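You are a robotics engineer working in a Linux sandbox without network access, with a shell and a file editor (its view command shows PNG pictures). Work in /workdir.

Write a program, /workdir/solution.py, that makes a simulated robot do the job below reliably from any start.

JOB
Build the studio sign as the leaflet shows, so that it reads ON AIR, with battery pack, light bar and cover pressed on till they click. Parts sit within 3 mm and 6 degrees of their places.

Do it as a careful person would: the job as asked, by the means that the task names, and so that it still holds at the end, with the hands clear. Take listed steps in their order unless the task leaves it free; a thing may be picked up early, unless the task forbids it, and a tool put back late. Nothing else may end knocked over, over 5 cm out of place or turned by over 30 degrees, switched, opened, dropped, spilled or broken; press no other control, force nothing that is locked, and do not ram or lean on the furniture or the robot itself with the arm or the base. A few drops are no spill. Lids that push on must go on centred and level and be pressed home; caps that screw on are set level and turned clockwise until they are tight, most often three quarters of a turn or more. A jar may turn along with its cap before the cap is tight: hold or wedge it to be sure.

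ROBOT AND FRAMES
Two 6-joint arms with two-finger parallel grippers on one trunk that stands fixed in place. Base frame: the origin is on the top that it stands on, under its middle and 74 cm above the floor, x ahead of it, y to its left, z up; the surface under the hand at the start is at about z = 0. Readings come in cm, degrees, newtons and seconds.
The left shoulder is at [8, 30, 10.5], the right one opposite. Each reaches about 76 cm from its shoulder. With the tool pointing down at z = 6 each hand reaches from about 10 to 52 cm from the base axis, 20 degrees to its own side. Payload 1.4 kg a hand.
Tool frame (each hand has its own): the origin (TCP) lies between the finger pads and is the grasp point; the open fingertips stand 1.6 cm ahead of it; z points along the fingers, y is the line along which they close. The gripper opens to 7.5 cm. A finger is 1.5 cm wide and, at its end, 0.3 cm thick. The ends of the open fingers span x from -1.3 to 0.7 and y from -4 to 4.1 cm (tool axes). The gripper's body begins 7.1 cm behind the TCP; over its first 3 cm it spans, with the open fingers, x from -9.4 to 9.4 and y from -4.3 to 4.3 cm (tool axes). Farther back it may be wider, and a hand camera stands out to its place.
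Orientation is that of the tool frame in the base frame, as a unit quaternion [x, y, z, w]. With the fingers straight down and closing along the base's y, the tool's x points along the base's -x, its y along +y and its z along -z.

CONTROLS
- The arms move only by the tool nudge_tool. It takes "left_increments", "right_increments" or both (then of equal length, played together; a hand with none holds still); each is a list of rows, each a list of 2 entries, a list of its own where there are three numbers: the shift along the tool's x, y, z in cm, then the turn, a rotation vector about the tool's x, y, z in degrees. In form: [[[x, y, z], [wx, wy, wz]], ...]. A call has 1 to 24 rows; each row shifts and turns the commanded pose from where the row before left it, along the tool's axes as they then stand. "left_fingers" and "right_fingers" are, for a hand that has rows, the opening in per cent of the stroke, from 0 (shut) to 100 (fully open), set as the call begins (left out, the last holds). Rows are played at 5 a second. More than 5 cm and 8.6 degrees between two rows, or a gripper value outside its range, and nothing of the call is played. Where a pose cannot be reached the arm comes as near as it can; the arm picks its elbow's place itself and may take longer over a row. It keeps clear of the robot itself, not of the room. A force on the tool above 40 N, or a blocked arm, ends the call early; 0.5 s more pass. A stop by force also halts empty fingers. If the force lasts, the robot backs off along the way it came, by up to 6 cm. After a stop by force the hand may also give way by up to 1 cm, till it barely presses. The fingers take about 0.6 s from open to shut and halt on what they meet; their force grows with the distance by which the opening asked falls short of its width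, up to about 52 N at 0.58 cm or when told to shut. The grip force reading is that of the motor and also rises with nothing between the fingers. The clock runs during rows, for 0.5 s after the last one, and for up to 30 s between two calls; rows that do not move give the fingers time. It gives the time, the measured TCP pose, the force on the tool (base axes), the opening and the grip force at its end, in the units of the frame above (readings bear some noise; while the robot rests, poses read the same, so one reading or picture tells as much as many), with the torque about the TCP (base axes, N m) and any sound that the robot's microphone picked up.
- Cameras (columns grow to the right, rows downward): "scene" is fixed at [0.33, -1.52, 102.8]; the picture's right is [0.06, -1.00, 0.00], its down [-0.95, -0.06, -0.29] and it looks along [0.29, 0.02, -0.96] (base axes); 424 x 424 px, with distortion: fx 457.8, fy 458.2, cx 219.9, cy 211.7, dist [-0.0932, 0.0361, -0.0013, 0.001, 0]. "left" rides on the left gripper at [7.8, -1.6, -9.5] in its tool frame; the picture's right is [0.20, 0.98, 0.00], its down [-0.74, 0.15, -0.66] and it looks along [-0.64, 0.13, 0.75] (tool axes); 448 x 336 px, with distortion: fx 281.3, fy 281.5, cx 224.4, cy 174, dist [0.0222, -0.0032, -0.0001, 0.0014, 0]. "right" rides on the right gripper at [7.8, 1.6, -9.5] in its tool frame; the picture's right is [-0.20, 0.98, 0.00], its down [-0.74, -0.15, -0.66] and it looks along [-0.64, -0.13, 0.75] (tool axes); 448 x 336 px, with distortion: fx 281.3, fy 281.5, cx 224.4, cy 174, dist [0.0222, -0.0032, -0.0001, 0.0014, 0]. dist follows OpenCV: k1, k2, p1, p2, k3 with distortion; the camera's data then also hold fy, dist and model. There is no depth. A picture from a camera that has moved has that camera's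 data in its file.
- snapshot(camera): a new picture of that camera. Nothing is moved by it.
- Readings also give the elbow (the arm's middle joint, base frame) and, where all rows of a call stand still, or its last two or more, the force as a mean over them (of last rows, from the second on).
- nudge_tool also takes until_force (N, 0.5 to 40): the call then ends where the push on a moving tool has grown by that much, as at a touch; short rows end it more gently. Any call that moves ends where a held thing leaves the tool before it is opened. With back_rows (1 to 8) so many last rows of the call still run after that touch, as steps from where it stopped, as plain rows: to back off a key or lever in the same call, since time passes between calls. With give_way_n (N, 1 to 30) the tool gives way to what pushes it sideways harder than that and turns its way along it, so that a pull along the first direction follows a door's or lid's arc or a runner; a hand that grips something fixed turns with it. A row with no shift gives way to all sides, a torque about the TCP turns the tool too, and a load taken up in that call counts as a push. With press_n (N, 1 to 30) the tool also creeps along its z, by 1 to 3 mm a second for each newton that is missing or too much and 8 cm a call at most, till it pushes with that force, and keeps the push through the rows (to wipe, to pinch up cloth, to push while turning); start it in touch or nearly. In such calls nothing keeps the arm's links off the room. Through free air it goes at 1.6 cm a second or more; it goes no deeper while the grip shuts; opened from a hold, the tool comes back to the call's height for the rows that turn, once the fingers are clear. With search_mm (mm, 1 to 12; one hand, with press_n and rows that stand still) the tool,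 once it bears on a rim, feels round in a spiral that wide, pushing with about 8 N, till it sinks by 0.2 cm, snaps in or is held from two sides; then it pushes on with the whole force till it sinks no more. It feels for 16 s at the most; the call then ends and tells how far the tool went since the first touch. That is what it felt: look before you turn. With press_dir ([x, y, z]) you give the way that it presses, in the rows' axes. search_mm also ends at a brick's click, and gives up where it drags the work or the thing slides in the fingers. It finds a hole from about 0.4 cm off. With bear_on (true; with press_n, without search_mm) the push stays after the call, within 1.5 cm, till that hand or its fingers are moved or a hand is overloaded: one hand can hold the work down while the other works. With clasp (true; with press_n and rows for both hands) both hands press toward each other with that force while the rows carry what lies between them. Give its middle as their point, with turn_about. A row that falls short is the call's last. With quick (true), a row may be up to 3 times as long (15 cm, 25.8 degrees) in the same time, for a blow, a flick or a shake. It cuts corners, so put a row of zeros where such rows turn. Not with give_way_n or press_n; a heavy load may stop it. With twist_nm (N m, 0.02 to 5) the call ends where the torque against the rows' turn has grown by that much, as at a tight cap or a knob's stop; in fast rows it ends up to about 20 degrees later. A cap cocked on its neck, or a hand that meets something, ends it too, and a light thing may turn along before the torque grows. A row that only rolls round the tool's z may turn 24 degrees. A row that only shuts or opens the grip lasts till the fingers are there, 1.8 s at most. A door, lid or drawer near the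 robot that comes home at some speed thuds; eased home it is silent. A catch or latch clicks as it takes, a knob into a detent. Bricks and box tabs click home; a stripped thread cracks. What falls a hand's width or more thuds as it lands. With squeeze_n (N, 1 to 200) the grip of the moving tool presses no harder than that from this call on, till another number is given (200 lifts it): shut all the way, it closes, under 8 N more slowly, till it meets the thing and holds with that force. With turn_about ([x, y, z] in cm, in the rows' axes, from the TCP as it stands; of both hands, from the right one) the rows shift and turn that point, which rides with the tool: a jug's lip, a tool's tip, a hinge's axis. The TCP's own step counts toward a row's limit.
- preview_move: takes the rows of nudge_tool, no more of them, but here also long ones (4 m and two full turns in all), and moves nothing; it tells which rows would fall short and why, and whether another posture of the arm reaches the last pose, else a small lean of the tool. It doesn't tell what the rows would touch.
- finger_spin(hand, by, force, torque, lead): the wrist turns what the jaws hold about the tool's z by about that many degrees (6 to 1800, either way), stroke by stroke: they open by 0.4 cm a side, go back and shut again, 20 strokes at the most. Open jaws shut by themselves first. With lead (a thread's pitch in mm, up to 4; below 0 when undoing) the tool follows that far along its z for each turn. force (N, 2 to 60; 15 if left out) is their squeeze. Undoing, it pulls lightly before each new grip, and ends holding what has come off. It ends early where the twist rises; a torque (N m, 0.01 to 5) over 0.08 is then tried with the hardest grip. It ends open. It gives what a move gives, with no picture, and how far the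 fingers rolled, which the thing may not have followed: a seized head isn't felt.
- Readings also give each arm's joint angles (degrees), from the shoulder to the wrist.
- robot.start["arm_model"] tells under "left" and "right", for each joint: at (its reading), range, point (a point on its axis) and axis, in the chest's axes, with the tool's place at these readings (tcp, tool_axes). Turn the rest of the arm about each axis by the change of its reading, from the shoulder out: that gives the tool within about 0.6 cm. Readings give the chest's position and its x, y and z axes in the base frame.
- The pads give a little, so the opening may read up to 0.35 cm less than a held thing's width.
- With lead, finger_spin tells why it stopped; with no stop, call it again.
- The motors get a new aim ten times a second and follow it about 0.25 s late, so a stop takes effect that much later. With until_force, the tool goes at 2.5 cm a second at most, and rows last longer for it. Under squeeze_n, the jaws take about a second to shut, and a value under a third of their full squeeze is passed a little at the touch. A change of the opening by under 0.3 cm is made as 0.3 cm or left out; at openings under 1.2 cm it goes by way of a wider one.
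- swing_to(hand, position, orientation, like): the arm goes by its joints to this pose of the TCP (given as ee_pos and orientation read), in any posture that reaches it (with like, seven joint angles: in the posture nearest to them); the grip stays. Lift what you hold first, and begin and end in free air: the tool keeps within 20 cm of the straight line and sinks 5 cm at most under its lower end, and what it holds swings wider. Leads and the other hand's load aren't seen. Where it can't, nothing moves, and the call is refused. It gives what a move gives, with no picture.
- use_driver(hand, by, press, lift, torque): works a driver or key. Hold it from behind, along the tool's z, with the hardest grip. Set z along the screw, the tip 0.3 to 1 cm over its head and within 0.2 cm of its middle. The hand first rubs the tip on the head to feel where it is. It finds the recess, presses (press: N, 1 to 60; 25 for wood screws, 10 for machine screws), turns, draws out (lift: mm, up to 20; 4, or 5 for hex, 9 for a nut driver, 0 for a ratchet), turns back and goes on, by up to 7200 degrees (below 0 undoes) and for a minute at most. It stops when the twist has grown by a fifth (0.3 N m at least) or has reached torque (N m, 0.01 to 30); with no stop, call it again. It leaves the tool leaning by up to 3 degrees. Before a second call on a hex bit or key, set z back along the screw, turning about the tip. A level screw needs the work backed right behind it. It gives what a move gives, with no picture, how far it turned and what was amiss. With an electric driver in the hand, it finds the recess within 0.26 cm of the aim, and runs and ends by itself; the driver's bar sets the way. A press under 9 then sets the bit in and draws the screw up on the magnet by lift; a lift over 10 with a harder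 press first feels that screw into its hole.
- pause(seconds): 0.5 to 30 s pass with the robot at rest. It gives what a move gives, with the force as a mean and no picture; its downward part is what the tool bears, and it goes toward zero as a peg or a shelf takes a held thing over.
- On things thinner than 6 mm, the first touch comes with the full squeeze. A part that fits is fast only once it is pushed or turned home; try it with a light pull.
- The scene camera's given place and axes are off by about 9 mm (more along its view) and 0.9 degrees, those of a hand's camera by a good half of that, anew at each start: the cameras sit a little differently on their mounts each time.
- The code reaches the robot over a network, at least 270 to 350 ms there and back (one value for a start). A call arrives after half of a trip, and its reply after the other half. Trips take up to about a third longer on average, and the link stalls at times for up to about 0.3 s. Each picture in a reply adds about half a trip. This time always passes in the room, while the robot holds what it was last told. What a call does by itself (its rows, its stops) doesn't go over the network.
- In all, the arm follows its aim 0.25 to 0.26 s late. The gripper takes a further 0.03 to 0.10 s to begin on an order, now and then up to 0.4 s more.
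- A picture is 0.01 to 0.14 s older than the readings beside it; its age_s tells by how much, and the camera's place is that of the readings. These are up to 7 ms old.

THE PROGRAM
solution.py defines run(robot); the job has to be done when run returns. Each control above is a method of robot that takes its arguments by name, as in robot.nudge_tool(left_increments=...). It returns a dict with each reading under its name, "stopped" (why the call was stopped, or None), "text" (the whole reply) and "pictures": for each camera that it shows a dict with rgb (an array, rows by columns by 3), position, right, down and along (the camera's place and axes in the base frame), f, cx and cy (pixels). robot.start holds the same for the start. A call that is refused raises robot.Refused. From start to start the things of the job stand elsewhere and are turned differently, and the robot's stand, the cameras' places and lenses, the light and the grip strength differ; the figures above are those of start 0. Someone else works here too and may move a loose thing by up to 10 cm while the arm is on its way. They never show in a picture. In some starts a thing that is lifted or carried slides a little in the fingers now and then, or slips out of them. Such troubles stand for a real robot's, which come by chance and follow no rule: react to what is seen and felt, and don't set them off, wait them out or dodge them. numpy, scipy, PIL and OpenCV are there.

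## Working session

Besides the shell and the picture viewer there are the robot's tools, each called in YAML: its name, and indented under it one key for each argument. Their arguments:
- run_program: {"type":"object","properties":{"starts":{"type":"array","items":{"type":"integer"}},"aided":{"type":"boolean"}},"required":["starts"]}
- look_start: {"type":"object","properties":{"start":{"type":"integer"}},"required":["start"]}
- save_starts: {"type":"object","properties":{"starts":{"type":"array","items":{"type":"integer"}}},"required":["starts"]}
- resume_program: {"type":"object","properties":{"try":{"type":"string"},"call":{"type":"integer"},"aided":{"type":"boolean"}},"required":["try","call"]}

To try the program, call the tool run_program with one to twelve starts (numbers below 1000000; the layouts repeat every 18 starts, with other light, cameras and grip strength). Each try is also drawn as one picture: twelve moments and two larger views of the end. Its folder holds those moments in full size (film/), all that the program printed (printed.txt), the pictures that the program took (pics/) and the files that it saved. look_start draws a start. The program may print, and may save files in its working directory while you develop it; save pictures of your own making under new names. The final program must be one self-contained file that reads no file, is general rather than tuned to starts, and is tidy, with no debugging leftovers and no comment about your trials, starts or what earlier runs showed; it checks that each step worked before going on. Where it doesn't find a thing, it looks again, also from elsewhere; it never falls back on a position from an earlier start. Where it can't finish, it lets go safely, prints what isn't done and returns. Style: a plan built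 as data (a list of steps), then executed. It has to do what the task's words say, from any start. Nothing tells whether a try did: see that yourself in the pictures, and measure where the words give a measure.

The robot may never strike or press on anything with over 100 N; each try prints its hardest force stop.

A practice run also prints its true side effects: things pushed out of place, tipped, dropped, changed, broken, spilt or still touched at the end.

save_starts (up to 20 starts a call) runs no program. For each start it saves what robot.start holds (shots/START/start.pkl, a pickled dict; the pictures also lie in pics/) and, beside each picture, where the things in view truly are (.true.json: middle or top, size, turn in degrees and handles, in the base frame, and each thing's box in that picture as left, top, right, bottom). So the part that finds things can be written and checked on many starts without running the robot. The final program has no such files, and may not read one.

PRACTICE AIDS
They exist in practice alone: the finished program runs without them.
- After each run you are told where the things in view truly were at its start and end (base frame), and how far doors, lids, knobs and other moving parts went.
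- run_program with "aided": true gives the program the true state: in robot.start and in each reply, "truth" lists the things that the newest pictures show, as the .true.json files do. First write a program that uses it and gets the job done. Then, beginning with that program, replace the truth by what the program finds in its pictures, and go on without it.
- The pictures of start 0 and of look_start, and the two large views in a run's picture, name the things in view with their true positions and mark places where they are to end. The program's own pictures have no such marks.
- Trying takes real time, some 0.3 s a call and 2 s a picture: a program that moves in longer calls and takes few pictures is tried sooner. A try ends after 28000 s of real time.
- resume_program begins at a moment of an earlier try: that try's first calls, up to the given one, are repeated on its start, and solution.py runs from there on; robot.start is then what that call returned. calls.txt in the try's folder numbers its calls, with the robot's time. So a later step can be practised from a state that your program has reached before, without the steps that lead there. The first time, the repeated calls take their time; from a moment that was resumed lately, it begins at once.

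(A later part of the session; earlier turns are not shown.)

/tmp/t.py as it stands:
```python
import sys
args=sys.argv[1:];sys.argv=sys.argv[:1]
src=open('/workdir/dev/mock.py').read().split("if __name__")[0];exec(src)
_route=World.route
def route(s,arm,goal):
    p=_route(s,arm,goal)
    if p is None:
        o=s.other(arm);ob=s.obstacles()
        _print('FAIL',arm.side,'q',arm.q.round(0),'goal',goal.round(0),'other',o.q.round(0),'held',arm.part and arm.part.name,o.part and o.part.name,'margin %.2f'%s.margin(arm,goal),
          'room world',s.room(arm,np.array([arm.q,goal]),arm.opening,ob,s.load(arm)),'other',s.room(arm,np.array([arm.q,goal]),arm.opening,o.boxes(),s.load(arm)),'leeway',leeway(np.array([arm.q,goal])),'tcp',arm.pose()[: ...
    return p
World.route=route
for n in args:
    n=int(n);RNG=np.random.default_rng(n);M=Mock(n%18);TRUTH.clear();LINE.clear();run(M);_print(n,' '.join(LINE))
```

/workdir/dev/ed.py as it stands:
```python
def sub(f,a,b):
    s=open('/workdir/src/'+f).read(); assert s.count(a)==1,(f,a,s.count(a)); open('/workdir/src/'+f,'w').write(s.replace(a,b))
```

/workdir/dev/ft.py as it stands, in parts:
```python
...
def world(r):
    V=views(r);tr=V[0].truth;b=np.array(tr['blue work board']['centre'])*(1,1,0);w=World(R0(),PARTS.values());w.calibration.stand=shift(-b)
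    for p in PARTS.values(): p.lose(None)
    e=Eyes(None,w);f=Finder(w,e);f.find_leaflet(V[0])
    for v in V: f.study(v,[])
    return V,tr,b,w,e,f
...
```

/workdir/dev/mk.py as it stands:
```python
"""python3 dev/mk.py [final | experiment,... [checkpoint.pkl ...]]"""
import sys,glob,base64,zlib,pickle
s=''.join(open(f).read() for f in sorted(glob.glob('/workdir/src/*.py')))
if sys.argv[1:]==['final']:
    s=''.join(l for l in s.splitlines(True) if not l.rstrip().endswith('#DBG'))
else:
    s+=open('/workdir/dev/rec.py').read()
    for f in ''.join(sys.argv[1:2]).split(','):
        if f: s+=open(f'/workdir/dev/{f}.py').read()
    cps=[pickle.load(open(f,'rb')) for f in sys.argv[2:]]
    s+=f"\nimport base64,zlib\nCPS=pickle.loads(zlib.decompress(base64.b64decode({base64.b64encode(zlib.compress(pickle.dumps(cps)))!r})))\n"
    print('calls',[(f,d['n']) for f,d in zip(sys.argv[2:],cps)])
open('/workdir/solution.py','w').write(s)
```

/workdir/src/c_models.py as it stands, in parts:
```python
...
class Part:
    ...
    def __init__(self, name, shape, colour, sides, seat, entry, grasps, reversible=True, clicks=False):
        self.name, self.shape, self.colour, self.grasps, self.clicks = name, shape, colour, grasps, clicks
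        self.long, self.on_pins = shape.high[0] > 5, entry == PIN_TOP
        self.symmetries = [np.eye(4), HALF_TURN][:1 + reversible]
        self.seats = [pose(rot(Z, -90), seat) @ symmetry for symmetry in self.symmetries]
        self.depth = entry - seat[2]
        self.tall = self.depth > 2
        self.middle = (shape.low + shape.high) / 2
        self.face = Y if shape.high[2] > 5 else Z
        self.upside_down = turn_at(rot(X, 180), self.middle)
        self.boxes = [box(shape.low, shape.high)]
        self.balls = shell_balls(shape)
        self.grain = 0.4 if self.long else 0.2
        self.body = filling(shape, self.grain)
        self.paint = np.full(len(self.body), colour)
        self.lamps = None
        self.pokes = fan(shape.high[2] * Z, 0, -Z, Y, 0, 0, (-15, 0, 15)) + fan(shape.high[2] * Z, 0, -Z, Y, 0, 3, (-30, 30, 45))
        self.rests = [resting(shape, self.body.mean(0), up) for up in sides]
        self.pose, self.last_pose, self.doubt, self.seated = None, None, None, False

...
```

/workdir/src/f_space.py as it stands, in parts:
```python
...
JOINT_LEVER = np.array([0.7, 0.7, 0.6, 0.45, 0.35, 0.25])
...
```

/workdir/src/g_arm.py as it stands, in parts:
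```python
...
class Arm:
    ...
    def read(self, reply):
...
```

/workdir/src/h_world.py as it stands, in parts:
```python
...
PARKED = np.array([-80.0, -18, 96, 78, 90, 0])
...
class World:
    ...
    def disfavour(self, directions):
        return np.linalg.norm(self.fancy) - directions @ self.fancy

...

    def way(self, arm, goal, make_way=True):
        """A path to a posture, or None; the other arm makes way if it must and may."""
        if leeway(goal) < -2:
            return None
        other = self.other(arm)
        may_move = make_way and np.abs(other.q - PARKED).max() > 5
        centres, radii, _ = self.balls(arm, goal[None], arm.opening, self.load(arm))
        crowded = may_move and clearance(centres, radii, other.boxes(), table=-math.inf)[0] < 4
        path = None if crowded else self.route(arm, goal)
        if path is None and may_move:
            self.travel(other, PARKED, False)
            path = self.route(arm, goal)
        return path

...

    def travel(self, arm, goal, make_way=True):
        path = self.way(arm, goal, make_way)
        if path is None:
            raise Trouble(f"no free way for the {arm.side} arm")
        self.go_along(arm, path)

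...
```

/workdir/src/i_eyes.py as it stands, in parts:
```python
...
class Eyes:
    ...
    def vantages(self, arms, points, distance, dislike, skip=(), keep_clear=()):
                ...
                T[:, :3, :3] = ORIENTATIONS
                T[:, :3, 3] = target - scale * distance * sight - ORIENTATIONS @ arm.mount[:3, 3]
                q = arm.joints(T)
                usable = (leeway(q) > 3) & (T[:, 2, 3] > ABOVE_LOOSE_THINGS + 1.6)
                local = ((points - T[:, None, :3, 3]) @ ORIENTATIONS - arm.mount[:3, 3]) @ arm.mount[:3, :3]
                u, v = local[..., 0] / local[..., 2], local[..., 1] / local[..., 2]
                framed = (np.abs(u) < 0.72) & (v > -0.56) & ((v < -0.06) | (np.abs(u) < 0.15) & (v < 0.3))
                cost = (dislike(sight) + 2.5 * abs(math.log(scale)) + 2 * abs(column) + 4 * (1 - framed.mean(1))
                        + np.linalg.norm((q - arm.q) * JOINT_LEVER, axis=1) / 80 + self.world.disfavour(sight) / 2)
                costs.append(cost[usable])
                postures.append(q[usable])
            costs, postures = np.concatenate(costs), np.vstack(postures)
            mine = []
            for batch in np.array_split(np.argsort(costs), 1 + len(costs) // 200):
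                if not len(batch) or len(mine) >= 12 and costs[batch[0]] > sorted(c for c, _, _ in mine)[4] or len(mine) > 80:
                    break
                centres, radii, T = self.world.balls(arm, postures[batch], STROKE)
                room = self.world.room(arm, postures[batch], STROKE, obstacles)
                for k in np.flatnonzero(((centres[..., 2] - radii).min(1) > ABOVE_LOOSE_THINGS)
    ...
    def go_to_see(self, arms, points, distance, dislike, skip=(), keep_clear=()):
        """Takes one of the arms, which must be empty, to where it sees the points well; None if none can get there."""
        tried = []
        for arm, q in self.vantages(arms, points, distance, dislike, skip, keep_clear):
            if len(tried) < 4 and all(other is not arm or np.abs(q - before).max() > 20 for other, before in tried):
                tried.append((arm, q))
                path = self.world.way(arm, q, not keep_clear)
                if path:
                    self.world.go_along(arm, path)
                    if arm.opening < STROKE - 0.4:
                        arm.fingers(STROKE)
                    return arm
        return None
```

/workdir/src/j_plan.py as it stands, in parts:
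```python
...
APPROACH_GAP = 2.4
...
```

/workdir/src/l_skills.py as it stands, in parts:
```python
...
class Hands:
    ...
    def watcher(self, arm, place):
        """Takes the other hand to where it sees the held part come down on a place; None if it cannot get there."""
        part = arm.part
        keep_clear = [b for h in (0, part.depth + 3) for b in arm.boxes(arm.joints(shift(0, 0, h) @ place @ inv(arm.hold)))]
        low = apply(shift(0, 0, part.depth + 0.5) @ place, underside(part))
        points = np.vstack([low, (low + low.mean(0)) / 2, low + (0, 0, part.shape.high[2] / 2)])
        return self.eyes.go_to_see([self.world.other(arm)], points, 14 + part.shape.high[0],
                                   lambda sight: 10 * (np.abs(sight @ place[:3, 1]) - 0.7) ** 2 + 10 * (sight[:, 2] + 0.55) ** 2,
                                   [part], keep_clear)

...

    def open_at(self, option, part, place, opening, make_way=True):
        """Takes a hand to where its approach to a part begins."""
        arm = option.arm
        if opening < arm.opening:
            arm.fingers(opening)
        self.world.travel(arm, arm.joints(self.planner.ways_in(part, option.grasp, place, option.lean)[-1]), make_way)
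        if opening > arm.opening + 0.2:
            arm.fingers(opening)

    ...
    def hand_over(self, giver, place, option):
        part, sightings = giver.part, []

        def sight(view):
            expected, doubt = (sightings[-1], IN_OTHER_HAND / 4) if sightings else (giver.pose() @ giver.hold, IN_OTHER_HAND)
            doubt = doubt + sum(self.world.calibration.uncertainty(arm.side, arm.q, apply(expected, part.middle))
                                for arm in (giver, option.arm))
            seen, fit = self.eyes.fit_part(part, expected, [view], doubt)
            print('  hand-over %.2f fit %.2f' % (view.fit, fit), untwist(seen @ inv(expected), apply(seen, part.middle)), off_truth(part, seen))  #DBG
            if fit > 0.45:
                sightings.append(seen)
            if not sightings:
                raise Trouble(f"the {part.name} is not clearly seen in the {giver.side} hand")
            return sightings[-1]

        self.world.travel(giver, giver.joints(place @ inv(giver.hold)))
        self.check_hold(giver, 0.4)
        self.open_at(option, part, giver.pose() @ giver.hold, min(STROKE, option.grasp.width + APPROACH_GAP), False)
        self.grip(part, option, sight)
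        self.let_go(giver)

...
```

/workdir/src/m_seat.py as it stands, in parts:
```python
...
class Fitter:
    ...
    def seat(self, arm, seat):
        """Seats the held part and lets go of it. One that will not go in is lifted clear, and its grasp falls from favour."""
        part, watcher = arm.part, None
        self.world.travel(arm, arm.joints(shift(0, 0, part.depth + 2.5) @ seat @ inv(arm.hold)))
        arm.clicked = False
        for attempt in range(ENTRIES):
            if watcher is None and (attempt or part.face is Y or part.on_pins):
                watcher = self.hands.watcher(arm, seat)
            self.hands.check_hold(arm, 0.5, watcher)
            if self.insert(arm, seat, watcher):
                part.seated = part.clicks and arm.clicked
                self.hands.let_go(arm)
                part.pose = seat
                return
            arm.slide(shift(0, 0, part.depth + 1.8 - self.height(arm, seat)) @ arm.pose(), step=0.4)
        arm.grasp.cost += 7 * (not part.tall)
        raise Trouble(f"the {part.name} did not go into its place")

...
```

```bash
cd /workdir && export OMP_NUM_THREADS=1 OPENBLAS_NUM_THREADS=1; python3 - <<'E'
exec(open('/workdir/dev/ed.py').read())
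sub('h_world.py','''    def way(self, arm, goal, make_way=True):
        """A path to a posture, or None; the other arm makes way if it must and may."""''','''    def way(self, arm, goal, make_way=2):
        """A path to a posture, or None. The arms make way for each other if they must, so many times at most."""''')
sub('h_world.py',"            self.travel(other, PARKED, False)\n","            self.travel(other, PARKED, make_way - 1)\n")
sub('h_world.py',"    def travel(self, arm, goal, make_way=True):","    def travel(self, arm, goal, make_way=2):")
sub('i_eyes.py',"self.world.way(arm, q, not keep_clear)","self.world.way(arm, q, 0 if keep_clear else 2)")
sub('l_skills.py',"def open_at(self, option, part, place, opening, make_way=True):","def open_at(self, option, part, place, opening, make_way=2):")
sub('l_skills.py',"option.grasp.width + APPROACH_GAP), False)","option.grasp.width + APPROACH_GAP), 0)")
sub('l_skills.py',"points, 14 + part.shape.high[0],","points, 26 if part.long else 20,")
sub('i_eyes.py','''                        + np.linalg.norm((q - arm.q) * JOINT_LEVER, axis=1) / 80 + self.world.disfavour(sight) / 2)
''','''                        + np.linalg.norm((q - arm.q) * JOINT_LEVER, axis=1) / 80 + self.world.disfavour(sight) / 2
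                        + np.maximum(0, q[:, 0] - 50) * np.maximum(0, -q[:, 1]) / 250)
''')
sub('m_seat.py',"(attempt or part.face is Y or part.on_pins)","(attempt or part.needs_watching)")
sub('c_models.py','''        self.tall = self.depth > 2
''','''        self.tall = self.depth > 2
        self.needs_watching = self.tall or self.on_pins or name == "letter I"
''')
E
sed -i 's/^for n in args/TRIES["fit"]=4\nfor n in args/' /tmp/t.py
(python3 /tmp/t.py 14 17 18 19 20 21 22 23 24 > /tmp/m1.txt 2>&1 &) ; python3 /tmp/t.py 25 26 27 28 29 30 31 32 33 > /tmp/m2.txt 2>&1; sleep 30; cat /tmp/m1.txt /tmp/m2.txt | grep -v "^$\|sign is built" | cut -c1-330
```

```text
14 |pac rsea2 s1 |bar lhan13 lhan12 s6 |O rhan11 rhan8 s2 |N lhan16 lhan9 s2 |R lset10 lset8 rsea3 s2 |I lhan14 lhan10 s4 |A lsea3 s2 |pan rsea4 s2 |cov rsea3 s2 
17 |pac rsea2 s1 |bar lhan13 lhan11 s6 |O lsea4 s2 |N lset9 lset8 lsea3 s1 |R lset10 lset8 rsea3 s2 |I lsea4 s2 |A lsea3 s2 |pan rsea4 s2 |cov rsea3 s2 
18 |pac rsea3 s2 |bar lhan13 lhan12 s6 |O lsea3 s2 |N lsea4 s1 |R lset9 lset8 rsea3 s2 |I lhan15 lhan7 s1 |A lhan16 lhan7 s1 |pan rsea4 s3 |cov rsea3 s2 
19 |pac rsea2 s1 |bar lsea8 s6 |O lsea3 s2 |N lset22 lset14 lhan11 lhan9 s2 |R lhan10 lhan8 s2 |I lsea3 s2 |A lsea3 s2 |pan rsea4 s3 |cov rsea3 s2 
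20 |pac rsea3 s2 |bar lhan14 lhan12 s6 |O lset10 lset8 lsea3 s2 |N lsea2 s1 |R lset9 lset8 rsea3 s2 |I lset15 lset10 rsea3 s1 |A lsea3 s2 |pan rsea4 s3 |cov rsea3 s2 
21 |pac rsea2 s1 |bar lhan14 lhan12 s6 |O lsea3 s2 |N lsea5 s2 |R lset25 lset14 lhan10 lhan8 s2 |I lhan8 lhan7 s1 |A lsea3 s2 |pan rsea4 s3 |cov rsea3 s2 
22 |pac rsea2 s1 |bar rhan14 rhan12 s6 |O lhan17 lhan10 s3 |N lsea4 s2 |R rset9 rset8 rsea3 s2 |I lsea5 s3 |A lset8 lset7 rsea2 s2 |pan rsea4 s3 |cov rsea4 s2 
23 |pac lsea3 s2 |bar rsea8 s6 |O rsea4 s3 |N lsea5 s2 |R lset9 lset8 rsea3 s2 |I lsea4 s2 |A lsea4 s2 |pan rsea4 s3 |cov rsea3 s2 
24 |pac rsea3 s1 |bar lhan17 lhan14 s6 |O rsea4 s3 |N rsea3 s2 |R rset9 rset8 rsea3 s2 |I rsea4 s2 |A rset9 rset8 rsea3 s2 |pan rsea14 s11 |cov rsea5 s3 
25 |pac rsea3 s2 |bar rhan13 rhan11 s6 |O lsea4 s2 |N lsea2 s1 |R lset9 lset8 rsea3 s2 |I lsea3 s2 |A lhan24 lhan13 rset11 rsea2 s1 |pan rsea4 s3 |cov rsea3 s2 
26 |pac rsea3 s1 |bar rhan18 rhan15 s9 |O rsea5 s3 |N rsea4 s2 |R lset9 lset8 rsea3 s2 |I rset10 rset9 rsea3 s2 |A lset9 lset8 rsea3 s2 |pan rsea14 s11 |cov rsea5 s3 
27 |pac rsea2 s1 |bar lhan13 lhan12 s6 |O lsea3 s2 |N lsea2 s1 |R lhan10 lhan7 s2 |I lsea3 s2 |A lhan23 lhan13 rset11 rsea2 s1 |pan rsea4 s3 |cov rsea3 s2 
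28 |pac rsea3 s2 |bar lhan13 lhan11 s6 |O lsea4 s2 |N lset9 lset8 lsea3 s1 |R rset10 rset8 rsea3 s2 |I lsea8 s6 |A lhan12 lhan10 rset8 rsea2 s1 |pan rsea4 s3 |cov rsea3 s2 
29 |pac rsea2 s1 |bar rhan16 rhan15 s9 |O rset10 rset9 rsea4 s3 |N lset10 lset8 rsea3 s2 |R rsea4 s2 |I rset10 rset9 rsea3 s2 |A rsea3 s2 |pan rsea14 s11 |cov rsea5 s3 
30 |pac rset9 rset7 lsea2 s1 |bar lhan15 lhan13 s6 |O lsea3 s2 |N lhan12 lhan10 s3 |R lset10 lset9 rsea3 s2 |I lsea3 s2 |A lsea4 s2 |pan lsea5 s3 |cov rsea3 s2 
31 |pac |bar rhan15 rhan13 s6 |O lsea3 s2 |N lset10 lset8 lsea3 s1 |R lset9 lset8 rsea3 s2 |I lsea3 s2 |A lsea4 s2 |pan rsea4 s3 |cov rsea3 s2 
32 |pac rsea2 s1 |bar lhan14 lhan12 s6 |O rhan10 rhan8 s2 |N lhan15 lhan8 s2 |R lset10 lset8 rsea3 s2 |I lhan10 lhan8 s2 |A lsea3 s2 |pan rsea4 s2 |cov rsea3 s2 
33 |pac rsea2 s1 |bar lhan14 lhan11 s6 |O lsea3 s2 |N lhan14 lhan7 s2 |R lset9 lset8 rsea3 s2 |I lsea3 s2 |A lhan14 lhan6 s1 |pan rsea4 s2 |cov rsea3 s2 
```

```bash
cd /workdir && python3 dev/mk.py
```

```text
calls []
```

run_program:
  starts: [108,109,110,114,115,116,117,118,119,120,122,123]
  aided: true

```text
start 108: the program ran to its end; ended at 932 s after 401 calls; force stops 0; side effects: none; picture: runs/031_start108/film.png
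truly, at the start (base frame, cm): o-shaped letter middle [22.0, 16.8, 3.5], turned -174.0 degrees; n-shaped letter middle [42.9, 28.0, 3.5], turned 75.0 degrees; a-shaped letter middle [53.6, 28.2, 0.6], turned 126.0 degrees; i-shaped letter middle [54.7, 21.6, 0.6], turned 104.0 degrees; r-shaped letter middle [27.3, 23.0, 3.5], turned -134.0 degrees; red panel middle [35.5, -22.3, 4.9], turned 0.0 degrees; light bar middle [42.0, 3.8, 1.3], turned -61.0 degrees; battery pack middle [48.2, -17.0, 2.0], turned -110.0 degrees; sign cover middle [35.5, -33.5, 1.9], turned 0.0 degrees; field recorder middle [48.0, 38.5, 3.1], turned -90.0 degrees; purple t-shirt middle [36.3, -51.2, 4.4], its own corners (two of the hem, then the upper outer ends) [[35.5, -41.8, 0.3], [38.1, -52.2, 0.2], [23.4, -43.1, 1.2], [42.2, -44.3, 0.1]], the middle of its top edge [33.1, -62.2, 0.5], 12% lying open; blue lead middle [33.4, 49.5, 0.3]; headphone amp middle [48.0, 51.5, 3.7], turned -90.0 degrees; purple lead middle [25.5, 49.5, 0.3]; blue work board middle [35.5, -4.0, 1.3], turned -90.0 degrees; sign plinth middle [29.1, -4.0, 6.1], turned -90.0 degrees
truly, at the end (base frame, cm): o-shaped letter middle [25.4, 4.7, 5.1], turned 90.0 degrees; n-shaped letter middle [25.4, 0.9, 5.1], turned -90.0 degrees; a-shaped letter middle [25.4, -5.1, 5.1], turned -90.0 degrees; i-shaped letter middle [25.4, -9.0, 5.1], turned -90.0 degrees; r-shaped letter middle [25.4, -12.7, 5.1], turned -90.0 degrees; red panel middle [27.2, -3.9, 6.5], turned 90.0 degrees; battery pack middle [32.1, -4.0, 3.6], turned -90.0 degrees; sign cover middle [27.2, -4.0, 11.3], turned 90.0 degrees; purple lead middle [25.5, 49.5, 0.3]; blue lead middle [33.4, 49.5, 0.3]; purple t-shirt middle [36.3, -51.2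, 4.4], its own corners (two of the hem, then the upper outer ends) [[35.5, -41.8, 0.3], [38.1, -52.2, 0.2], [23.4, -43.1, 1.2], [42.2, -44.3, 0.1]], the middle of its top edge [33.1, -62.2, 0.5], 12% lying open; headphone amp middle [48.0, 51.5, 3.7], turned -90.0 degrees; field recorder middle [48.0, 38.5, 3.1], turned -90.0 degrees
fit light bar: the light bar slipped out of the left hand
The sign is built.

start 109: the program ran to its end; ended at 450 s after 206 calls; force stops 0; side effects: none; picture: runs/031_start109/film.png
truly, at the start (base frame, cm): o-shaped letter middle [19.6, 11.8, 2.9], turned 88.0 degrees; n-shaped letter middle [53.6, 29.2, 0.6], turned 114.0 degrees; a-shaped letter middle [49.7, 20.8, 3.5], turned 132.0 degrees; i-shaped letter middle [43.8, 28.1, 3.5], turned 130.0 degrees; r-shaped letter middle [26.6, 35.2, 0.6], turned 146.0 degrees; red panel middle [35.5, -22.3, 4.9], turned 0.0 degrees; light bar middle [39.5, 0.0, 1.7], turned -90.0 degrees; battery pack middle [45.1, 2.6, 2.0], turned 155.0 degrees; sign cover middle [35.5, -33.5, 1.9], turned 0.0 degrees; field recorder middle [48.0, 38.5, 3.1], turned -90.0 degrees; blue lead middle [33.4, 49.5, 0.3]; purple t-shirt middle [36.3, -51.2, 4.4], its own corners (two of the hem, then the upper outer ends) [[35.5, -41.8, 0.3], [38.1, -52.2, 0.2], [23.4, -43.1, 1.2], [42.2, -44.3, 0.1]], the middle of its top edge [33.1, -62.2, 0.5], 12% lying open; headphone amp middle [48.0, 51.5, 3.7], turned -90.0 degrees; purple lead middle [25.5, 49.5, 0.3]; blue work board middle [35.5, -4.0, 1.3], turned -90.0 degrees; sign plinth middle [29.1, -4.0, 6.1], turned -90.0 degrees
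truly, at the end (base frame, cm): o-shaped letter middle [25.4, 4.7, 5.1], turned 90.0 degrees; n-shaped letter middle [25.4, 0.9, 5.1], turned -90.0 degrees; a-shaped letter middle [49.7, 20.8, 3.5], turned 132.0 degrees; i-shaped letter middle [43.8, 28.1, 3.5], turned 130.0 degrees; r-shaped letter middle [26.6, 35.2, 0.6], turned 146.0 degrees; red panel middle [35.5, -22.3, 4.9], turned 0.0 degrees; light bar middle [28.8, -4.0, 3.3], turned -90.0 degrees; battery pack middle [32.1, -4.0, 3.7], turned 91.0 degrees; sign cover middle [35.5, -33.5, 1.9], turned 0.0 degrees; purple lead middle [25.5, 49.5, 0.3]; purple plug middle [23.4, 63.4, 0.6], turned 0.0 degrees; purple plug middle [27.6, 63.4, 0.6], turned 0.0 degrees; purple t-shirt middle [36.3, -51.2, 4.4], its own corners (two of the hem, then the upper outer ends) [[35.5, -41.8, 0.3], [38.1, -52.2, 0.2], [23.4, -43.1, 1.2], [42.2, -44.3, 0.1]], the middle of its top edge [33.1, -62.2, 0.5], 12% lying open; blue lead middle [33.4, 49.5, 0.3]; blue plug middle [31.4, 64.5, 0.7], turned 0.0 degrees; blue plug middle [35.6, 64.5, 0.7], turned 0.0 degrees
fit letter R: no way to take the letter R to its place
fit letter R: no way to take the letter R to its place
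fit letter R: no way to take the letter R to its place
fit letter R: no way to take the letter R to its place
fit letter R: no way to take the letter R to its place
fit letter R: no way to take the letter R to its place
fit letter R: no way to take the letter R to its place
fit letter R: no way to take the letter R to its place
fit letter R: no way to take the letter R to its place
fit letter R: no way to take the letter R to its place
fit letter R: no way to take the letter R to its place
fit letter R: no way to take the letter R to its place
Not done: fit letter R, fit letter I, fit letter A, fit red panel, fit cover, park left arm, park right arm

start 110: the program ran to its end; ended at 605 s after 279 calls; force stops 0; side effects: none; picture: runs/031_start110/film.png
truly, at the start (base frame, cm): o-shaped letter middle [29.3, 12.8, 3.5], turned 90.0 degrees; n-shaped letter middle [35.5, 18.0, 3.5], turned -90.0 degrees; a-shaped letter middle [39.9, 23.9, 3.5], turned 177.0 degrees; i-shaped letter middle [39.0, 37.7, 1.4], turned -88.0 degrees; r-shaped letter middle [31.4, 26.5, 3.5], turned 41.0 degrees; red panel middle [35.5, -22.3, 4.9], turned 0.0 degrees; light bar middle [42.3, 4.9, 1.3], turned 63.0 degrees; battery pack middle [34.9, -27.1, 2.0], turned 91.0 degrees; sign cover middle [35.5, -33.5, 1.9], turned 0.0 degrees; field recorder middle [48.0, 38.5, 3.1], turned -90.0 degrees; purple t-shirt middle [36.3, -51.2, 4.4], its own corners (two of the hem, then the upper outer ends) [[35.5, -41.8, 0.3], [38.1, -52.2, 0.2], [23.4, -43.1, 1.2], [42.2, -44.3, 0.1]], the middle of its top edge [33.1, -62.2, 0.5], 12% lying open; blue lead middle [33.4, 49.5, 0.3]; headphone amp middle [48.0, 51.5, 3.7], turned -90.0 degrees; purple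 lead middle [25.5, 49.5, 0.3]; blue work board middle [35.5, -4.0, 1.3], turned -90.0 degrees; sign plinth middle [29.1, -4.0, 6.1], turned -90.0 degrees
truly, at the end (base frame, cm): o-shaped letter middle [25.4, 4.7, 5.1], turned 90.0 degrees; n-shaped letter middle [25.4, 0.9, 5.1], turned -90.0 degrees; a-shaped letter middle [39.9, 23.9, 3.5], turned 177.0 degrees; i-shaped letter middle [39.0, 37.7, 1.4], turned -88.0 degrees; r-shaped letter middle [25.4, -12.7, 5.1], turned -90.0 degrees; red panel middle [35.5, -22.3, 4.9], turned 0.0 degrees; light bar middle [28.8, -4.0, 3.3], turned 90.0 degrees; battery pack middle [32.1, -4.0, 3.6], turned -89.0 degrees; sign cover middle [35.5, -33.5, 1.9], turned 0.0 degrees; purple lead middle [25.5, 49.5, 0.3]; purple t-shirt middle [36.3, -51.2, 4.4], its own corners (two of the hem, then the upper outer ends) [[35.5, -41.8, 0.3], [38.1, -52.2, 0.2], [23.4, -43.1, 1.2], [42.2, -44.3, 0.1]], the middle of its top edge [33.1, -62.2, 0.5], 12% lying open; blue lead middle [33.4, 49.5, 0.3]; headphone amp middle [48.0, 51.5, 3.7], turned -90.0 degrees; field recorder middle [48.0, 38.5, 3.1], turned -90.0 degrees
fit light bar: the light bar is not as it was
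fit light bar: the left arm was stopped on its way: out of reach
fit letter I: no way to take the letter I to its place
fit letter I: no way to take the letter I to its place
fit letter I: no way to take the letter I to its place
fit letter I: no way to take the letter I to its place
fit letter I: no way to take the letter I to its place
fit letter I: no way to take the letter I to its place
fit letter I: no way to take the letter I to its place
fit letter I: no way to take the letter I to its place
fit letter I: no way to take the letter I to its place
fit letter I: no way to take the letter I to its place
fit letter I: no way to take the letter I to its place
fit letter I: no way to take the letter I to its place
Not done: fit letter I, fit letter A, fit red panel, fit cover, park left arm, park right arm

start 114: the program ran to its end; ended at 1069 s after 477 calls; force stops 0; side effects: none; picture: runs/031_start114/film.png
truly, at the start (base frame, cm): o-shaped letter middle [32.4, -6.3, 3.5], turned 153.0 degrees; n-shaped letter middle [41.0, 4.5, 3.5], turned -99.0 degrees; a-shaped letter middle [48.2, 3.0, 3.5], turned 33.0 degrees; i-shaped letter middle [35.5, 7.0, 3.5], turned -90.0 degrees; r-shaped letter middle [12.3, 5.6, 2.9], turned 94.0 degrees; red panel middle [35.5, -42.3, 4.9], turned 0.0 degrees; light bar middle [45.1, -16.9, 1.3], turned 110.0 degrees; battery pack middle [42.7, -36.9, 2.0], turned 78.0 degrees; sign cover middle [35.5, -53.5, 1.9], turned 0.0 degrees; headphone amp middle [48.0, 31.5, 3.7], turned -90.0 degrees; blue lead middle [33.4, 29.5, 0.3]; blue work board middle [35.5, -24.0, 1.3], turned -90.0 degrees; sign plinth middle [29.1, -24.0, 6.1], turned -90.0 degrees; field recorder middle [48.0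, 18.5, 3.1], turned -90.0 degrees; purple lead middle [25.5, 29.5, 0.3]; blue plug middle [35.6, 44.5, 0.7], turned 0.0 degrees
truly, at the end (base frame, cm): o-shaped letter middle [25.4, -15.2, 5.1], turned -90.0 degrees; n-shaped letter middle [25.5, -19.0, 5.1], turned -90.0 degrees; a-shaped letter middle [25.4, -25.0, 5.1], turned 90.0 degrees; i-shaped letter middle [25.4, -28.9, 5.1], turned -90.0 degrees; r-shaped letter middle [25.4, -32.7, 5.1], turned -90.0 degrees; red panel middle [27.2, -24.0, 6.5], turned 90.0 degrees; battery pack middle [32.1, -23.9, 3.6], turned -90.0 degrees; sign cover middle [27.2, -23.9, 11.3], turned 90.0 degrees; purple plug middle [23.4, 43.4, 0.6], turned 0.0 degrees; purple plug middle [27.6, 43.4, 0.6], turned 0.0 degrees; red plug middle [31.4, 57.5, 0.7], turned 180.0 degrees; blue plug middle [31.4, 44.5, 0.7], turned 0.0 degrees; red plug middle [35.6, 57.5, 0.7], turned -180.0 degrees; blue plug middle [35.6, 44.5, 0.7], turned 0.0 degrees; purple lead middle [25.5, 29.5, 0.3]; purple t-shirt middle [36.3, -71.2, 4.4], its own corners (two of the hem, then the upper outer ends) [[35.5, -61.8, 0.3], [38.1, -72.2, 0.2], [23.4, -63.1, 1.2], [42.2, -64.3, 0.1]], the middle of its top edge [33.1, -82.2, 0.5], 12% lying open
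The sign is built.

start 115: the program ran to its end; ended at 1015 s after 501 calls; force stops 0; side effects: none; picture: runs/031_start115/film.png
truly, at the start (base frame, cm): o-shaped letter middle [18.0, -3.5, 2.9], turned -59.0 degrees; n-shaped letter middle [35.5, 13.0, 3.5], turned -90.0 degrees; a-shaped letter middle [53.2, 21.0, 0.6], turned -137.0 degrees; i-shaped letter middle [39.1, 21.2, 3.5], turned 7.0 degrees; r-shaped letter middle [17.6, 14.2, 2.9], turned -144.0 degrees; red panel middle [35.5, -27.3, 4.9], turned 0.0 degrees; light bar middle [43.1, -3.9, 1.3], turned -102.0 degrees; battery pack middle [45.5, -17.8, 2.0], turned 166.0 degrees; sign cover middle [35.5, -38.5, 1.9], turned 0.0 degrees; field recorder middle [48.0, 33.5, 3.1], turned -90.0 degrees; blue lead middle [33.4, 44.5, 0.3]; headphone amp middle [48.0, 46.5, 3.7], turned -90.0 degrees; purple lead middle [25.5, 44.5, 0.3]; blue work board middle [35.5, -9.0, 1.3], turned -90.0 degrees; sign plinth middle [29.1, -9.0, 6.1], turned -90.0 degrees; purple t-shirt middle [36.3, -56.2, 4.4], its own corners (two of the hem, then the upper outer ends) [[35.5, -46.8, 0.3], [38.1, -57.2, 0.2], [23.4, -48.1, 1.2], [42.2, -49.3, 0.1]], the middle of its top edge [33.1, -67.2, 0.5], 12% lying open
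truly, at the end (base frame, cm): o-shaped letter middle [25.4, -0.3, 5.1], turned -90.0 degrees; n-shaped letter middle [25.4, -4.0, 5.1], turned -91.0 degrees; a-shaped letter middle [25.4, -10.1, 5.1], turned 89.0 degrees; i-shaped letter middle [25.4, -13.9, 5.1], turned -90.0 degrees; r-shaped letter middle [25.4, -17.7, 5.1], turned -90.0 degrees; red panel middle [27.2, -9.0, 6.5], turned 90.0 degrees; battery pack middle [32.1, -9.0, 3.6], turned 90.0 degrees; sign cover middle [27.2, -9.0, 11.3], turned 90.0 degrees; purple plug middle [23.4, 58.4, 0.6], turned 0.0 degrees; purple lead middle [25.5, 44.5, 0.3]; purple plug middle [27.6, 58.4, 0.6], turned 0.0 degrees; blue plug middle [31.4, 59.5, 0.7], turned 0.0 degrees; blue lead middle [33.4, 44.5, 0.3]; purple t-shirt middle [36.3, -56.2, 4.4], its own corners (two of the hem, then the upper outer ends) [[35.5, -46.8, 0.3], [38.1, -57.2, 0.2], [23.4, -48.1, 1.2], [42.2, -49.3, 0.1]], the middle of its top edge [33.1, -67.2, 0.5], 12% lying open; blue plug middle [35.6, 59.5, 0.7], turned 0.0 degrees; headphone amp middle [48.0, 46.5, 3.7], turned -90.0 degrees
fit red panel: the red panel did not go into its place
fit red panel: the red panel did not go into its place
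The sign is built.

start 116: the program ran to its end; ended at 1469 s after 734 calls; force stops 1, the hardest at 40 N; side effects: none; picture: runs/031_start116/film.png
truly, at the start (base frame, cm): o-shaped letter middle [17.2, -15.0, 2.9], turned 64.0 degrees; n-shaped letter middle [40.6, -0.8, 3.5], turned 158.0 degrees; a-shaped letter middle [43.4, 7.2, 3.5], turned 135.0 degrees; i-shaped letter middle [49.6, 7.9, 3.5], turned 78.0 degrees; r-shaped letter middle [8.0, 5.3, 2.9], turned -160.0 degrees; red panel middle [35.5, -42.3, 4.9], turned 0.0 degrees; light bar middle [44.4, -17.8, 1.3], turned 100.0 degrees; battery pack middle [46.6, -31.4, 2.0], turned -8.0 degrees; sign cover middle [35.5, -53.5, 1.9], turned 0.0 degrees; headphone amp middle [48.0, 31.5, 3.7], turned -90.0 degrees; blue lead middle [33.4, 29.5, 0.3]; blue work board middle [35.5, -24.0, 1.3], turned -90.0 degrees; sign plinth middle [29.1, -24.0, 6.1], turned -90.0 degrees; field recorder middle [48.0, 18.5, 3.1], turned -90.0 degrees; purple lead middle [25.5, 29.5, 0.3]; blue plug middle [35.6, 44.5, 0.7], turned 0.0 degrees
truly, at the end (base frame, cm): o-shaped letter middle [25.5, -15.2, 5.1], turned -90.0 degrees; n-shaped letter middle [25.5, -18.9, 5.1], turned -90.0 degrees; a-shaped letter middle [25.4, -24.9, 5.1], turned 89.0 degrees; i-shaped letter middle [25.4, -28.8, 5.1], turned 90.0 degrees; r-shaped letter middle [25.4, -32.5, 5.1], turned -90.0 degrees; red panel middle [27.3, -23.8, 6.5], turned 90.0 degrees; battery pack middle [32.2, -23.8, 3.7], turned -90.0 degrees; sign cover middle [27.2, -23.8, 11.3], turned 90.0 degrees; purple plug middle [23.4, 43.4, 0.6], turned 0.0 degrees; yellow plug middle [23.4, 58.3, 0.6], turned 180.0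 degrees; purple plug middle [27.6, 43.4, 0.6], turned 0.0 degrees; yellow plug middle [27.6, 58.3, 0.6], turned -180.0 degrees; blue plug middle [31.4, 44.5, 0.7], turned 0.0 degrees; red plug middle [31.4, 57.5, 0.7], turned 180.0 degrees; blue plug middle [35.6, 44.5, 0.7], turned 0.0 degrees; purple lead middle [25.5, 29.5, 0.3]
fit red panel: the right arm was stopped: out of reach
fit red panel: the right arm was stopped: out of reach
fit red panel: the right arm was stopped: out of reach
fit red panel: the right arm was stopped: out of reach
fit red panel: the right arm was stopped: out of reach
fit red panel: the right arm was stopped: out of reach
fit red panel: the right arm was stopped: out of reach
fit red panel: the right arm was stopped: out of reach
fit red panel: the red panel did not go into its place
fit red panel: the red panel did not go into its place
fit red panel: the red panel did not go into its place
The sign is built.

start 117: the program ran to its end; ended at 776 s after 367 calls; force stops 0; side effects: none; picture: runs/031_start117/film.png
truly, at the start (base frame, cm): o-shaped letter middle [17.5, 2.9, 2.9], turned 101.0 degrees; n-shaped letter middle [35.5, 18.0, 3.5], turned -90.0 degrees; a-shaped letter middle [55.4, 26.5, 1.1], turned -3.0 degrees; i-shaped letter middle [39.3, 24.8, 3.5], turned -62.0 degrees; r-shaped letter middle [18.5, 16.4, 0.9], turned 147.0 degrees; red panel middle [35.5, -22.3, 4.9], turned 0.0 degrees; light bar middle [42.6, 3.1, 1.3], turned 77.0 degrees; battery pack middle [43.6, -12.7, 2.0], turned -64.0 degrees; sign cover middle [35.5, -33.5, 1.9], turned 0.0 degrees; field recorder middle [48.0, 38.5, 3.1], turned -90.0 degrees; purple t-shirt middle [36.3, -51.2, 4.4], its own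 corners (two of the hem, then the upper outer ends) [[35.5, -41.8, 0.3], [38.1, -52.2, 0.2], [23.4, -43.1, 1.2], [42.2, -44.3, 0.1]], the middle of its top edge [33.1, -62.2, 0.5], 12% lying open; blue lead middle [33.4, 49.5, 0.3]; headphone amp middle [48.0, 51.5, 3.7], turned -90.0 degrees; purple lead middle [25.5, 49.5, 0.3]; blue work board middle [35.5, -4.0, 1.3], turned -90.0 degrees; sign plinth middle [29.1, -4.0, 6.1], turned -90.0 degrees
truly, at the end (base frame, cm): o-shaped letter middle [25.4, 4.7, 5.1], turned 90.0 degrees; n-shaped letter middle [25.4, 0.9, 5.1], turned -90.0 degrees; a-shaped letter middle [55.4, 26.5, 1.1], turned -3.0 degrees; i-shaped letter middle [25.4, -9.0, 5.1], turned -90.0 degrees; r-shaped letter middle [25.4, -12.7, 5.1], turned -90.0 degrees; red panel middle [35.5, -22.3, 4.9], turned 0.0 degrees; light bar middle [28.8, -4.0, 3.3], turned 90.0 degrees; battery pack middle [32.1, -4.0, 3.6], turned -90.0 degrees; sign cover middle [35.5, -33.5, 1.9], turned 0.0 degrees; purple lead middle [25.5, 49.5, 0.3]; purple t-shirt middle [36.3, -51.2, 4.4], its own corners (two of the hem, then the upper outer ends) [[35.5, -41.8, 0.3], [38.1, -52.2, 0.2], [23.4, -43.1, 1.2], [42.2, -44.3, 0.1]], the middle of its top edge [33.1, -62.2, 0.5], 12% lying open; blue lead middle [33.4, 49.5, 0.3]; headphone amp middle [48.0, 51.5, 3.7], turned -90.0 degrees
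fit light bar: the light bar is not as it was
fit light bar: the light bar did not go into its place
fit letter A: no way to take the letter A to its place
fit letter A: no way to take the letter A to its place
fit letter A: no way to take the letter A to its place
fit letter A: no way to take the letter A to its place
fit letter A: no way to take the letter A to its place
fit letter A: no way to take the letter A to its place
fit letter A: no way to take the letter A to its place
fit letter A: no way to take the letter A to its place
fit letter A: no way to take the letter A to its place
fit letter A: no way to take the letter A to its place
fit letter A: no way to take the letter A to its place
fit letter A: no way to take the letter A to its place
Not done: fit letter A, fit red panel, fit cover, park left arm, park right arm

start 118: the program ran to its end; ended at 900 s after 385 calls; force stops 0; side effects: none; picture: runs/031_start118/film.png
truly, at the start (base frame, cm): o-shaped letter middle [31.3, 8.3, 3.5], turned 38.0 degrees; n-shaped letter middle [43.7, 22.3, 3.5], turned -25.0 degrees; a-shaped letter middle [55.5, 21.5, 0.6], turned 84.0 degrees; i-shaped letter middle [48.7, 24.2, 3.5], turned -68.0 degrees; r-shaped letter middle [18.4, 23.8, 2.9], turned -83.0 degrees; red panel middle [35.5, -27.3, 4.9], turned 0.0 degrees; light bar middle [41.1, -1.0, 1.3], turned 69.0 degrees; battery pack middle [48.7, -16.6, 2.0], turned -1.0 degrees; sign cover middle [35.5, -38.5, 1.9], turned 0.0 degrees; field recorder middle [48.0, 33.5, 3.1], turned -90.0 degrees; blue lead middle [33.4, 44.5, 0.3]; headphone amp middle [48.0, 46.5, 3.7], turned -90.0 degrees; purple lead middle [25.5, 44.5, 0.3]; blue work board middle [35.5,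 -9.0, 1.3], turned -90.0 degrees; sign plinth middle [29.1, -9.0, 6.1], turned -90.0 degrees; purple t-shirt middle [36.3, -56.2, 4.4], its own corners (two of the hem, then the upper outer ends) [[35.5, -46.8, 0.3], [38.1, -57.2, 0.2], [23.4, -48.1, 1.2], [42.2, -49.3, 0.1]], the middle of its top edge [33.1, -67.2, 0.5], 12% lying open
truly, at the end (base frame, cm): o-shaped letter middle [25.4, -0.3, 5.1], turned -90.0 degrees; n-shaped letter middle [25.4, -4.1, 5.1], turned -90.0 degrees; a-shaped letter middle [25.4, -10.1, 5.1], turned -90.0 degrees; i-shaped letter middle [25.4, -13.9, 5.1], turned -90.0 degrees; r-shaped letter middle [25.4, -17.7, 5.1], turned -91.0 degrees; red panel middle [27.2, -8.9, 6.5], turned 90.0 degrees; battery pack middle [32.1, -9.0, 3.6], turned 90.0 degrees; sign cover middle [27.2, -9.0, 11.3], turned 90.0 degrees; purple plug middle [23.4, 58.4, 0.6], turned 0.0 degrees; purple lead middle [25.5, 44.5, 0.3]; purple plug middle [27.6, 58.4, 0.6], turned 0.0 degrees; blue plug middle [31.4, 59.5, 0.7], turned 0.0 degrees; blue lead middle [33.4, 44.5, 0.3]; purple t-shirt middle [36.3, -56.2, 4.4], its own corners (two of the hem, then the upper outer ends) [[35.5, -46.8, 0.3], [38.1, -57.2, 0.2], [23.4, -48.1, 1.2], [42.2, -49.3, 0.1]], the middle of its top edge [33.1, -67.2, 0.5], 12% lying open; blue plug middle [35.6, 59.5, 0.7], turned 0.0 degrees; headphone amp middle [48.0, 46.5, 3.7], turned -90.0 degrees
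The sign is built.

start 119: the program ran to its end; ended at 1058 s after 482 calls; force stops 0; side effects: none; picture: runs/031_start119/film.png
truly, at the start (base frame, cm): o-shaped letter middle [28.6, -6.1, 3.5], turned -147.0 degrees; n-shaped letter middle [49.8, 9.7, 3.5], turned 9.0 degrees; a-shaped letter middle [39.9, 2.3, 3.5], turned 45.0 degrees; i-shaped letter middle [49.7, 4.3, 3.5], turned -128.0 degrees; r-shaped letter middle [13.1, 5.4, 2.9], turned -36.0 degrees; red panel middle [35.5, -42.3, 4.9], turned 0.0 degrees; light bar middle [40.4, -27.9, 1.3], turned -101.0 degrees; battery pack middle [46.3, -24.7, 2.0], turned -81.0 degrees; sign cover middle [35.5, -53.5, 1.9], turned 0.0 degrees; headphone amp middle [48.0, 31.5, 3.7], turned -90.0 degrees; blue lead middle [33.4, 29.5, 0.3]; blue work board middle [35.5, -24.0, 1.3], turned -90.0 degrees; sign plinth middle [29.1, -24.0, 6.1], turned -90.0 degrees; field recorder middle [48.0, 18.5, 3.1], turned -90.0 degrees; purple lead middle [25.5, 29.5, 0.3]; blue plug middle [35.6, 44.5, 0.7], turned 0.0 degrees
truly, at the end (base frame, cm): o-shaped letter middle [25.5, -15.3, 5.1], turned -90.0 degrees; n-shaped letter middle [25.4, -19.1, 5.1], turned -90.0 degrees; a-shaped letter middle [25.5, -25.2, 5.1], turned 90.0 degrees; i-shaped letter middle [25.4, -29.0, 5.1], turned -89.0 degrees; r-shaped letter middle [25.4, -32.7, 5.1], turned -90.0 degrees; red panel middle [27.2, -24.0, 6.5], turned 90.0 degrees; battery pack middle [32.1, -24.0, 3.6], turned -90.0 degrees; sign cover middle [27.2, -24.0, 11.3], turned 90.0 degrees; purple plug middle [23.4, 43.4, 0.6], turned 0.0 degrees; purple plug middle [27.6, 43.4, 0.6], turned 0.0 degrees; blue plug middle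 [31.4, 44.5, 0.7], turned 0.0 degrees; blue plug middle [35.6, 44.5, 0.7], turned 0.0 degrees; purple lead middle [25.5, 29.5, 0.3]; purple t-shirt middle [36.3, -71.2, 4.4], its own corners (two of the hem, then the upper outer ends) [[35.5, -61.8, 0.3], [38.1, -72.2, 0.2], [23.4, -63.1, 1.2], [42.2, -64.3, 0.1]], the middle of its top edge [33.1, -82.2, 0.5], 12% lying open; blue lead middle [33.4, 29.5, 0.3]; sign plinth middle [29.2, -24.0, 6.1], turned -90.0 degrees
fit light bar: the light bar did not go into its place
The sign is built.

start 120: the program ran to its end; ended at 30 s after 21 calls; force stops 0; side effects: none; picture: runs/031_start120/film.png
truly, at the start (base frame, cm): o-shaped letter middle [24.5, 23.0, 3.5], turned 42.0 degrees; n-shaped letter middle [53.4, 33.4, 0.6], turned -76.0 degrees; a-shaped letter middle [44.3, 39.5, 3.5], turned 162.0 degrees; i-shaped letter middle [39.7, 28.5, 3.5], turned -40.0 degrees; r-shaped letter middle [13.7, 45.8, 2.9], turned 130.0 degrees; red panel middle [35.5, -12.3, 4.9], turned 0.0 degrees; light bar middle [44.8, 1.1, 1.3], turned 98.0 degrees; battery pack middle [36.9, -16.8, 2.0], turned -138.0 degrees; sign cover middle [35.5, -23.5, 1.9], turned 0.0 degrees; purple t-shirt middle [36.2, -41.2, 4.3], its own corners (two of the hem, then the upper outer ends) [[35.5, -31.8, 0.3], [38.1, -42.2, 0.2], [23.3, -33.2, 1.2], [42.2, -34.3, 0.1]], the middle of its top edge [33.1, -52.2, 0.5], 12% lying open; field recorder middle [48.0, 48.5, 3.1], turned -90.0 degrees; blue work board middle [35.5, 6.0, 1.3], turned -90.0 degrees; sign plinth middle [29.1, 6.0, 6.1], turned -90.0 degrees; studio sign leaflet middle [61.0, 6.0, 13.3], turned -90.0 degrees; blue lead middle [33.4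, 59.5, 0.3]; headphone amp middle [48.0, 61.5, 3.7], turned -90.0 degrees
truly, at the end (base frame, cm): o-shaped letter middle [24.5, 23.0, 3.5], turned 42.0 degrees; n-shaped letter middle [53.4, 33.4, 0.6], turned -76.0 degrees; a-shaped letter middle [44.3, 39.5, 3.5], turned 162.0 degrees; i-shaped letter middle [39.7, 28.5, 3.5], turned -40.0 degrees; r-shaped letter middle [13.7, 45.8, 2.9], turned 130.0 degrees; red panel middle [35.5, -12.3, 4.9], turned 0.0 degrees; light bar middle [44.8, 1.1, 1.3], turned 98.0 degrees; battery pack middle [36.9, -16.8, 2.0], turned -138.0 degrees; sign cover middle [35.5, -23.5, 1.9], turned 0.0 degrees; purple lead middle [25.5, 59.5, 0.3]; blue lead middle [33.4, 59.5, 0.3]; purple t-shirt middle [36.2, -41.2, 4.3], its own corners (two of the hem, then the upper outer ends) [[35.5, -31.8, 0.3], [38.1, -42.2, 0.2], [23.3, -33.2, 1.2], [42.2, -34.3, 0.1]], the middle of its top edge [33.1, -52.2, 0.5], 12% lying open; purple plug middle [23.4, 73.4, 0.6], turned 0.0 degrees; purple plug middle [27.6, 73.4, 0.6], turned 0.0 degrees; blue plug middle [31.4, 74.5, 0.7], turned 0.0 degrees; blue plug middle [35.6, 74.5, 0.7], turned 0.0 degrees
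survey work board: the work board is not to be seen
survey work board: the work board is not to be seen
survey work board: the work board is not to be seen
survey work board: the work board is not to be seen
survey work board: the work board is not to be seen
Not done: survey work board, calibrate left arm, calibrate right arm, find battery pack, find light bar, find letter O, find letter N, find letter R, find letter I, find letter A, find red panel, find cover, fit battery pack, fit light bar, fit letter O, fit letter N, fit letter R, fit letter I, fit letter A, fit red panel, fit cover, park left arm, park right arm

start 122: the program ran to its end; ended at 1052 s after 468 calls; force stops 0; side effects: none; picture: runs/031_start122/film.png
truly, at the start (base frame, cm): o-shaped letter middle [13.3, -6.1, 0.9], turned -42.0 degrees; n-shaped letter middle [48.6, 19.8, 0.6], turned -113.0 degrees; a-shaped letter middle [44.5, 15.2, 3.5], turned -167.0 degrees; i-shaped letter middle [32.0, 29.7, 0.6], turned 23.0 degrees; r-shaped letter middle [25.3, 22.8, 3.5], turned -153.0 degrees; red panel middle [30.5, -27.3, 4.9], turned 0.0 degrees; light bar middle [38.8, 2.8, 1.3], turned 109.0 degrees; battery pack middle [42.0, -11.5, 2.0], turned 146.0 degrees; sign cover middle [30.5, -38.5, 1.9], turned 0.0 degrees; field recorder middle [43.0, 33.5, 3.1], turned -90.0 degrees; headphone amp middle [43.0, 46.5, 3.7], turned -90.0 degrees; blue lead middle [28.4, 44.5, 0.3]; blue work board middle [30.5, -9.0, 1.3], turned -90.0 degrees; studio sign leaflet middle [56.0, -9.0, 13.3], turned -90.0 degrees; purple lead middle [20.5, 44.5, 0.3]; sign plinth middle [24.1, -9.0, 6.1], turned -90.0 degrees
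truly, at the end (base frame, cm): o-shaped letter middle [20.4, -0.3, 5.1], turned -89.0 degrees; n-shaped letter middle [20.4, -4.1, 5.1], turned -90.0 degrees; a-shaped letter middle [20.4, -10.1, 5.1], turned 90.0 degrees; i-shaped letter middle [20.4, -13.9, 5.1], turned 90.0 degrees; r-shaped letter middle [20.4, -17.7, 5.1], turned -90.0 degrees; red panel middle [22.2, -9.1, 6.5], turned 90.0 degrees; battery pack middle [27.1, -9.0, 3.6], turned 91.0 degrees; sign cover middle [22.2, -9.0, 11.3], turned 90.0 degrees; purple plug middle [18.4, 58.4, 0.6], turned 0.0 degrees; purple lead middle [20.5, 44.5, 0.3]; purple plug middle [22.6, 58.4, 0.6], turned 0.0 degrees; blue plug middle [26.4, 59.5, 0.7], turned 0.0 degrees; blue lead middle [28.4, 44.5, 0.3]; purple t-shirt middle [31.3, -56.2, 4.4], its own corners (two of the hem, then the upper outer ends) [[30.5, -46.8, 0.3], [33.1, -57.2, 0.2], [18.4, -48.1, 1.2], [37.2, -49.3, 0.1]], the middle of its top edge [28.1, -67.2, 0.5], 12% lying open; blue plug middle [30.6, 59.5, 0.7], turned 0.0 degrees; yellow plug middle [18.4, 73.3, 0.6], turned 180.0 degrees
fit letter I: the left arm was stopped on its way: out of reach
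fit letter I: the left arm was stopped on its way: out of reach
fit letter I: the right arm was stopped: out of reach
fit cover: the left arm was stopped on its way: out of reach
fit cover: the left arm was stopped on its way: out of reach
fit cover: the left arm was stopped on its way: out of reach
fit cover: the cover did not go into its place
The sign is built.

start 123: the program ran to its end; ended at 881 s after 397 calls; force stops 0; side effects: none; picture: runs/031_start123/film.png
truly, at the start (base frame, cm): o-shaped letter middle [17.5, 12.3, 3.5], turned -15.0 degrees; n-shaped letter middle [49.1, 23.4, 0.6], turned 106.0 degrees; a-shaped letter middle [33.5, 29.7, 0.6], turned 180.0 degrees; i-shaped letter middle [36.4, 17.0, 3.5], turned -3.0 degrees; r-shaped letter middle [24.8, 16.3, 3.5], turned 82.0 degrees; red panel middle [30.5, -27.3, 4.9], turned 0.0 degrees; light bar middle [41.5, -11.7, 1.3], turned -92.0 degrees; battery pack middle [35.0, -10.1, 2.0], turned -145.0 degrees; sign cover middle [30.5, -38.5, 1.9], turned 0.0 degrees; field recorder middle [43.0, 33.5, 3.1], turned -90.0 degrees; headphone amp middle [43.0, 46.5, 3.7], turned -90.0 degrees; blue lead middle [28.4, 44.5, 0.3]; studio sign leaflet middle [56.3, -11.5, 13.3], turned -89.0 degrees; blue work board middle [30.5, -9.0, 1.3], turned -90.0 degrees; purple lead middle [20.5, 44.5, 0.3]; sign plinth middle [24.1, -9.0, 6.1], turned -90.0 degrees
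truly, at the end (base frame, cm): o-shaped letter middle [20.4, -0.3, 5.1], turned -90.0 degrees; n-shaped letter middle [20.4, -4.1, 5.1], turned -90.0 degrees; a-shaped letter middle [20.4, -10.1, 5.1], turned -90.0 degrees; i-shaped letter middle [20.4, -13.9, 5.1], turned -90.0 degrees; r-shaped letter middle [20.4, -17.7, 5.1], turned -90.0 degrees; red panel middle [22.2, -9.1, 6.5], turned 90.0 degrees; light bar middle [23.8, -9.0, 3.3], turned 90.0 degrees; battery pack middle [27.1, -9.0, 3.6], turned 90.0 degrees; sign cover middle [22.2, -9.0, 11.3], turned 90.0 degrees; blue plug middle [26.4, 59.5, 0.7], turned 0.0 degrees; purple t-shirt middle [31.3, -56.2, 4.4], its own corners (two of the hem, then the upper outer ends) [[30.5, -46.8, 0.3], [33.1, -57.2, 0.2], [18.4, -48.1, 1.2], [37.2, -49.3, 0.1]], the middle of its top edge [28.1, -67.2, 0.5], 12% lying open; blue lead middle [28.4, 44.5, 0.3]; blue plug middle [30.6, 59.5, 0.7], turned 0.0 degrees; headphone amp middle [43.0, 46.5, 3.7], turned -90.0 degrees; audio interface middle [43.0, 66.0, 3.9], turned -90.0 degrees; field recorder middle [43.0, 33.5, 3.1], turned -90.0 degrees
The sign is built.
```

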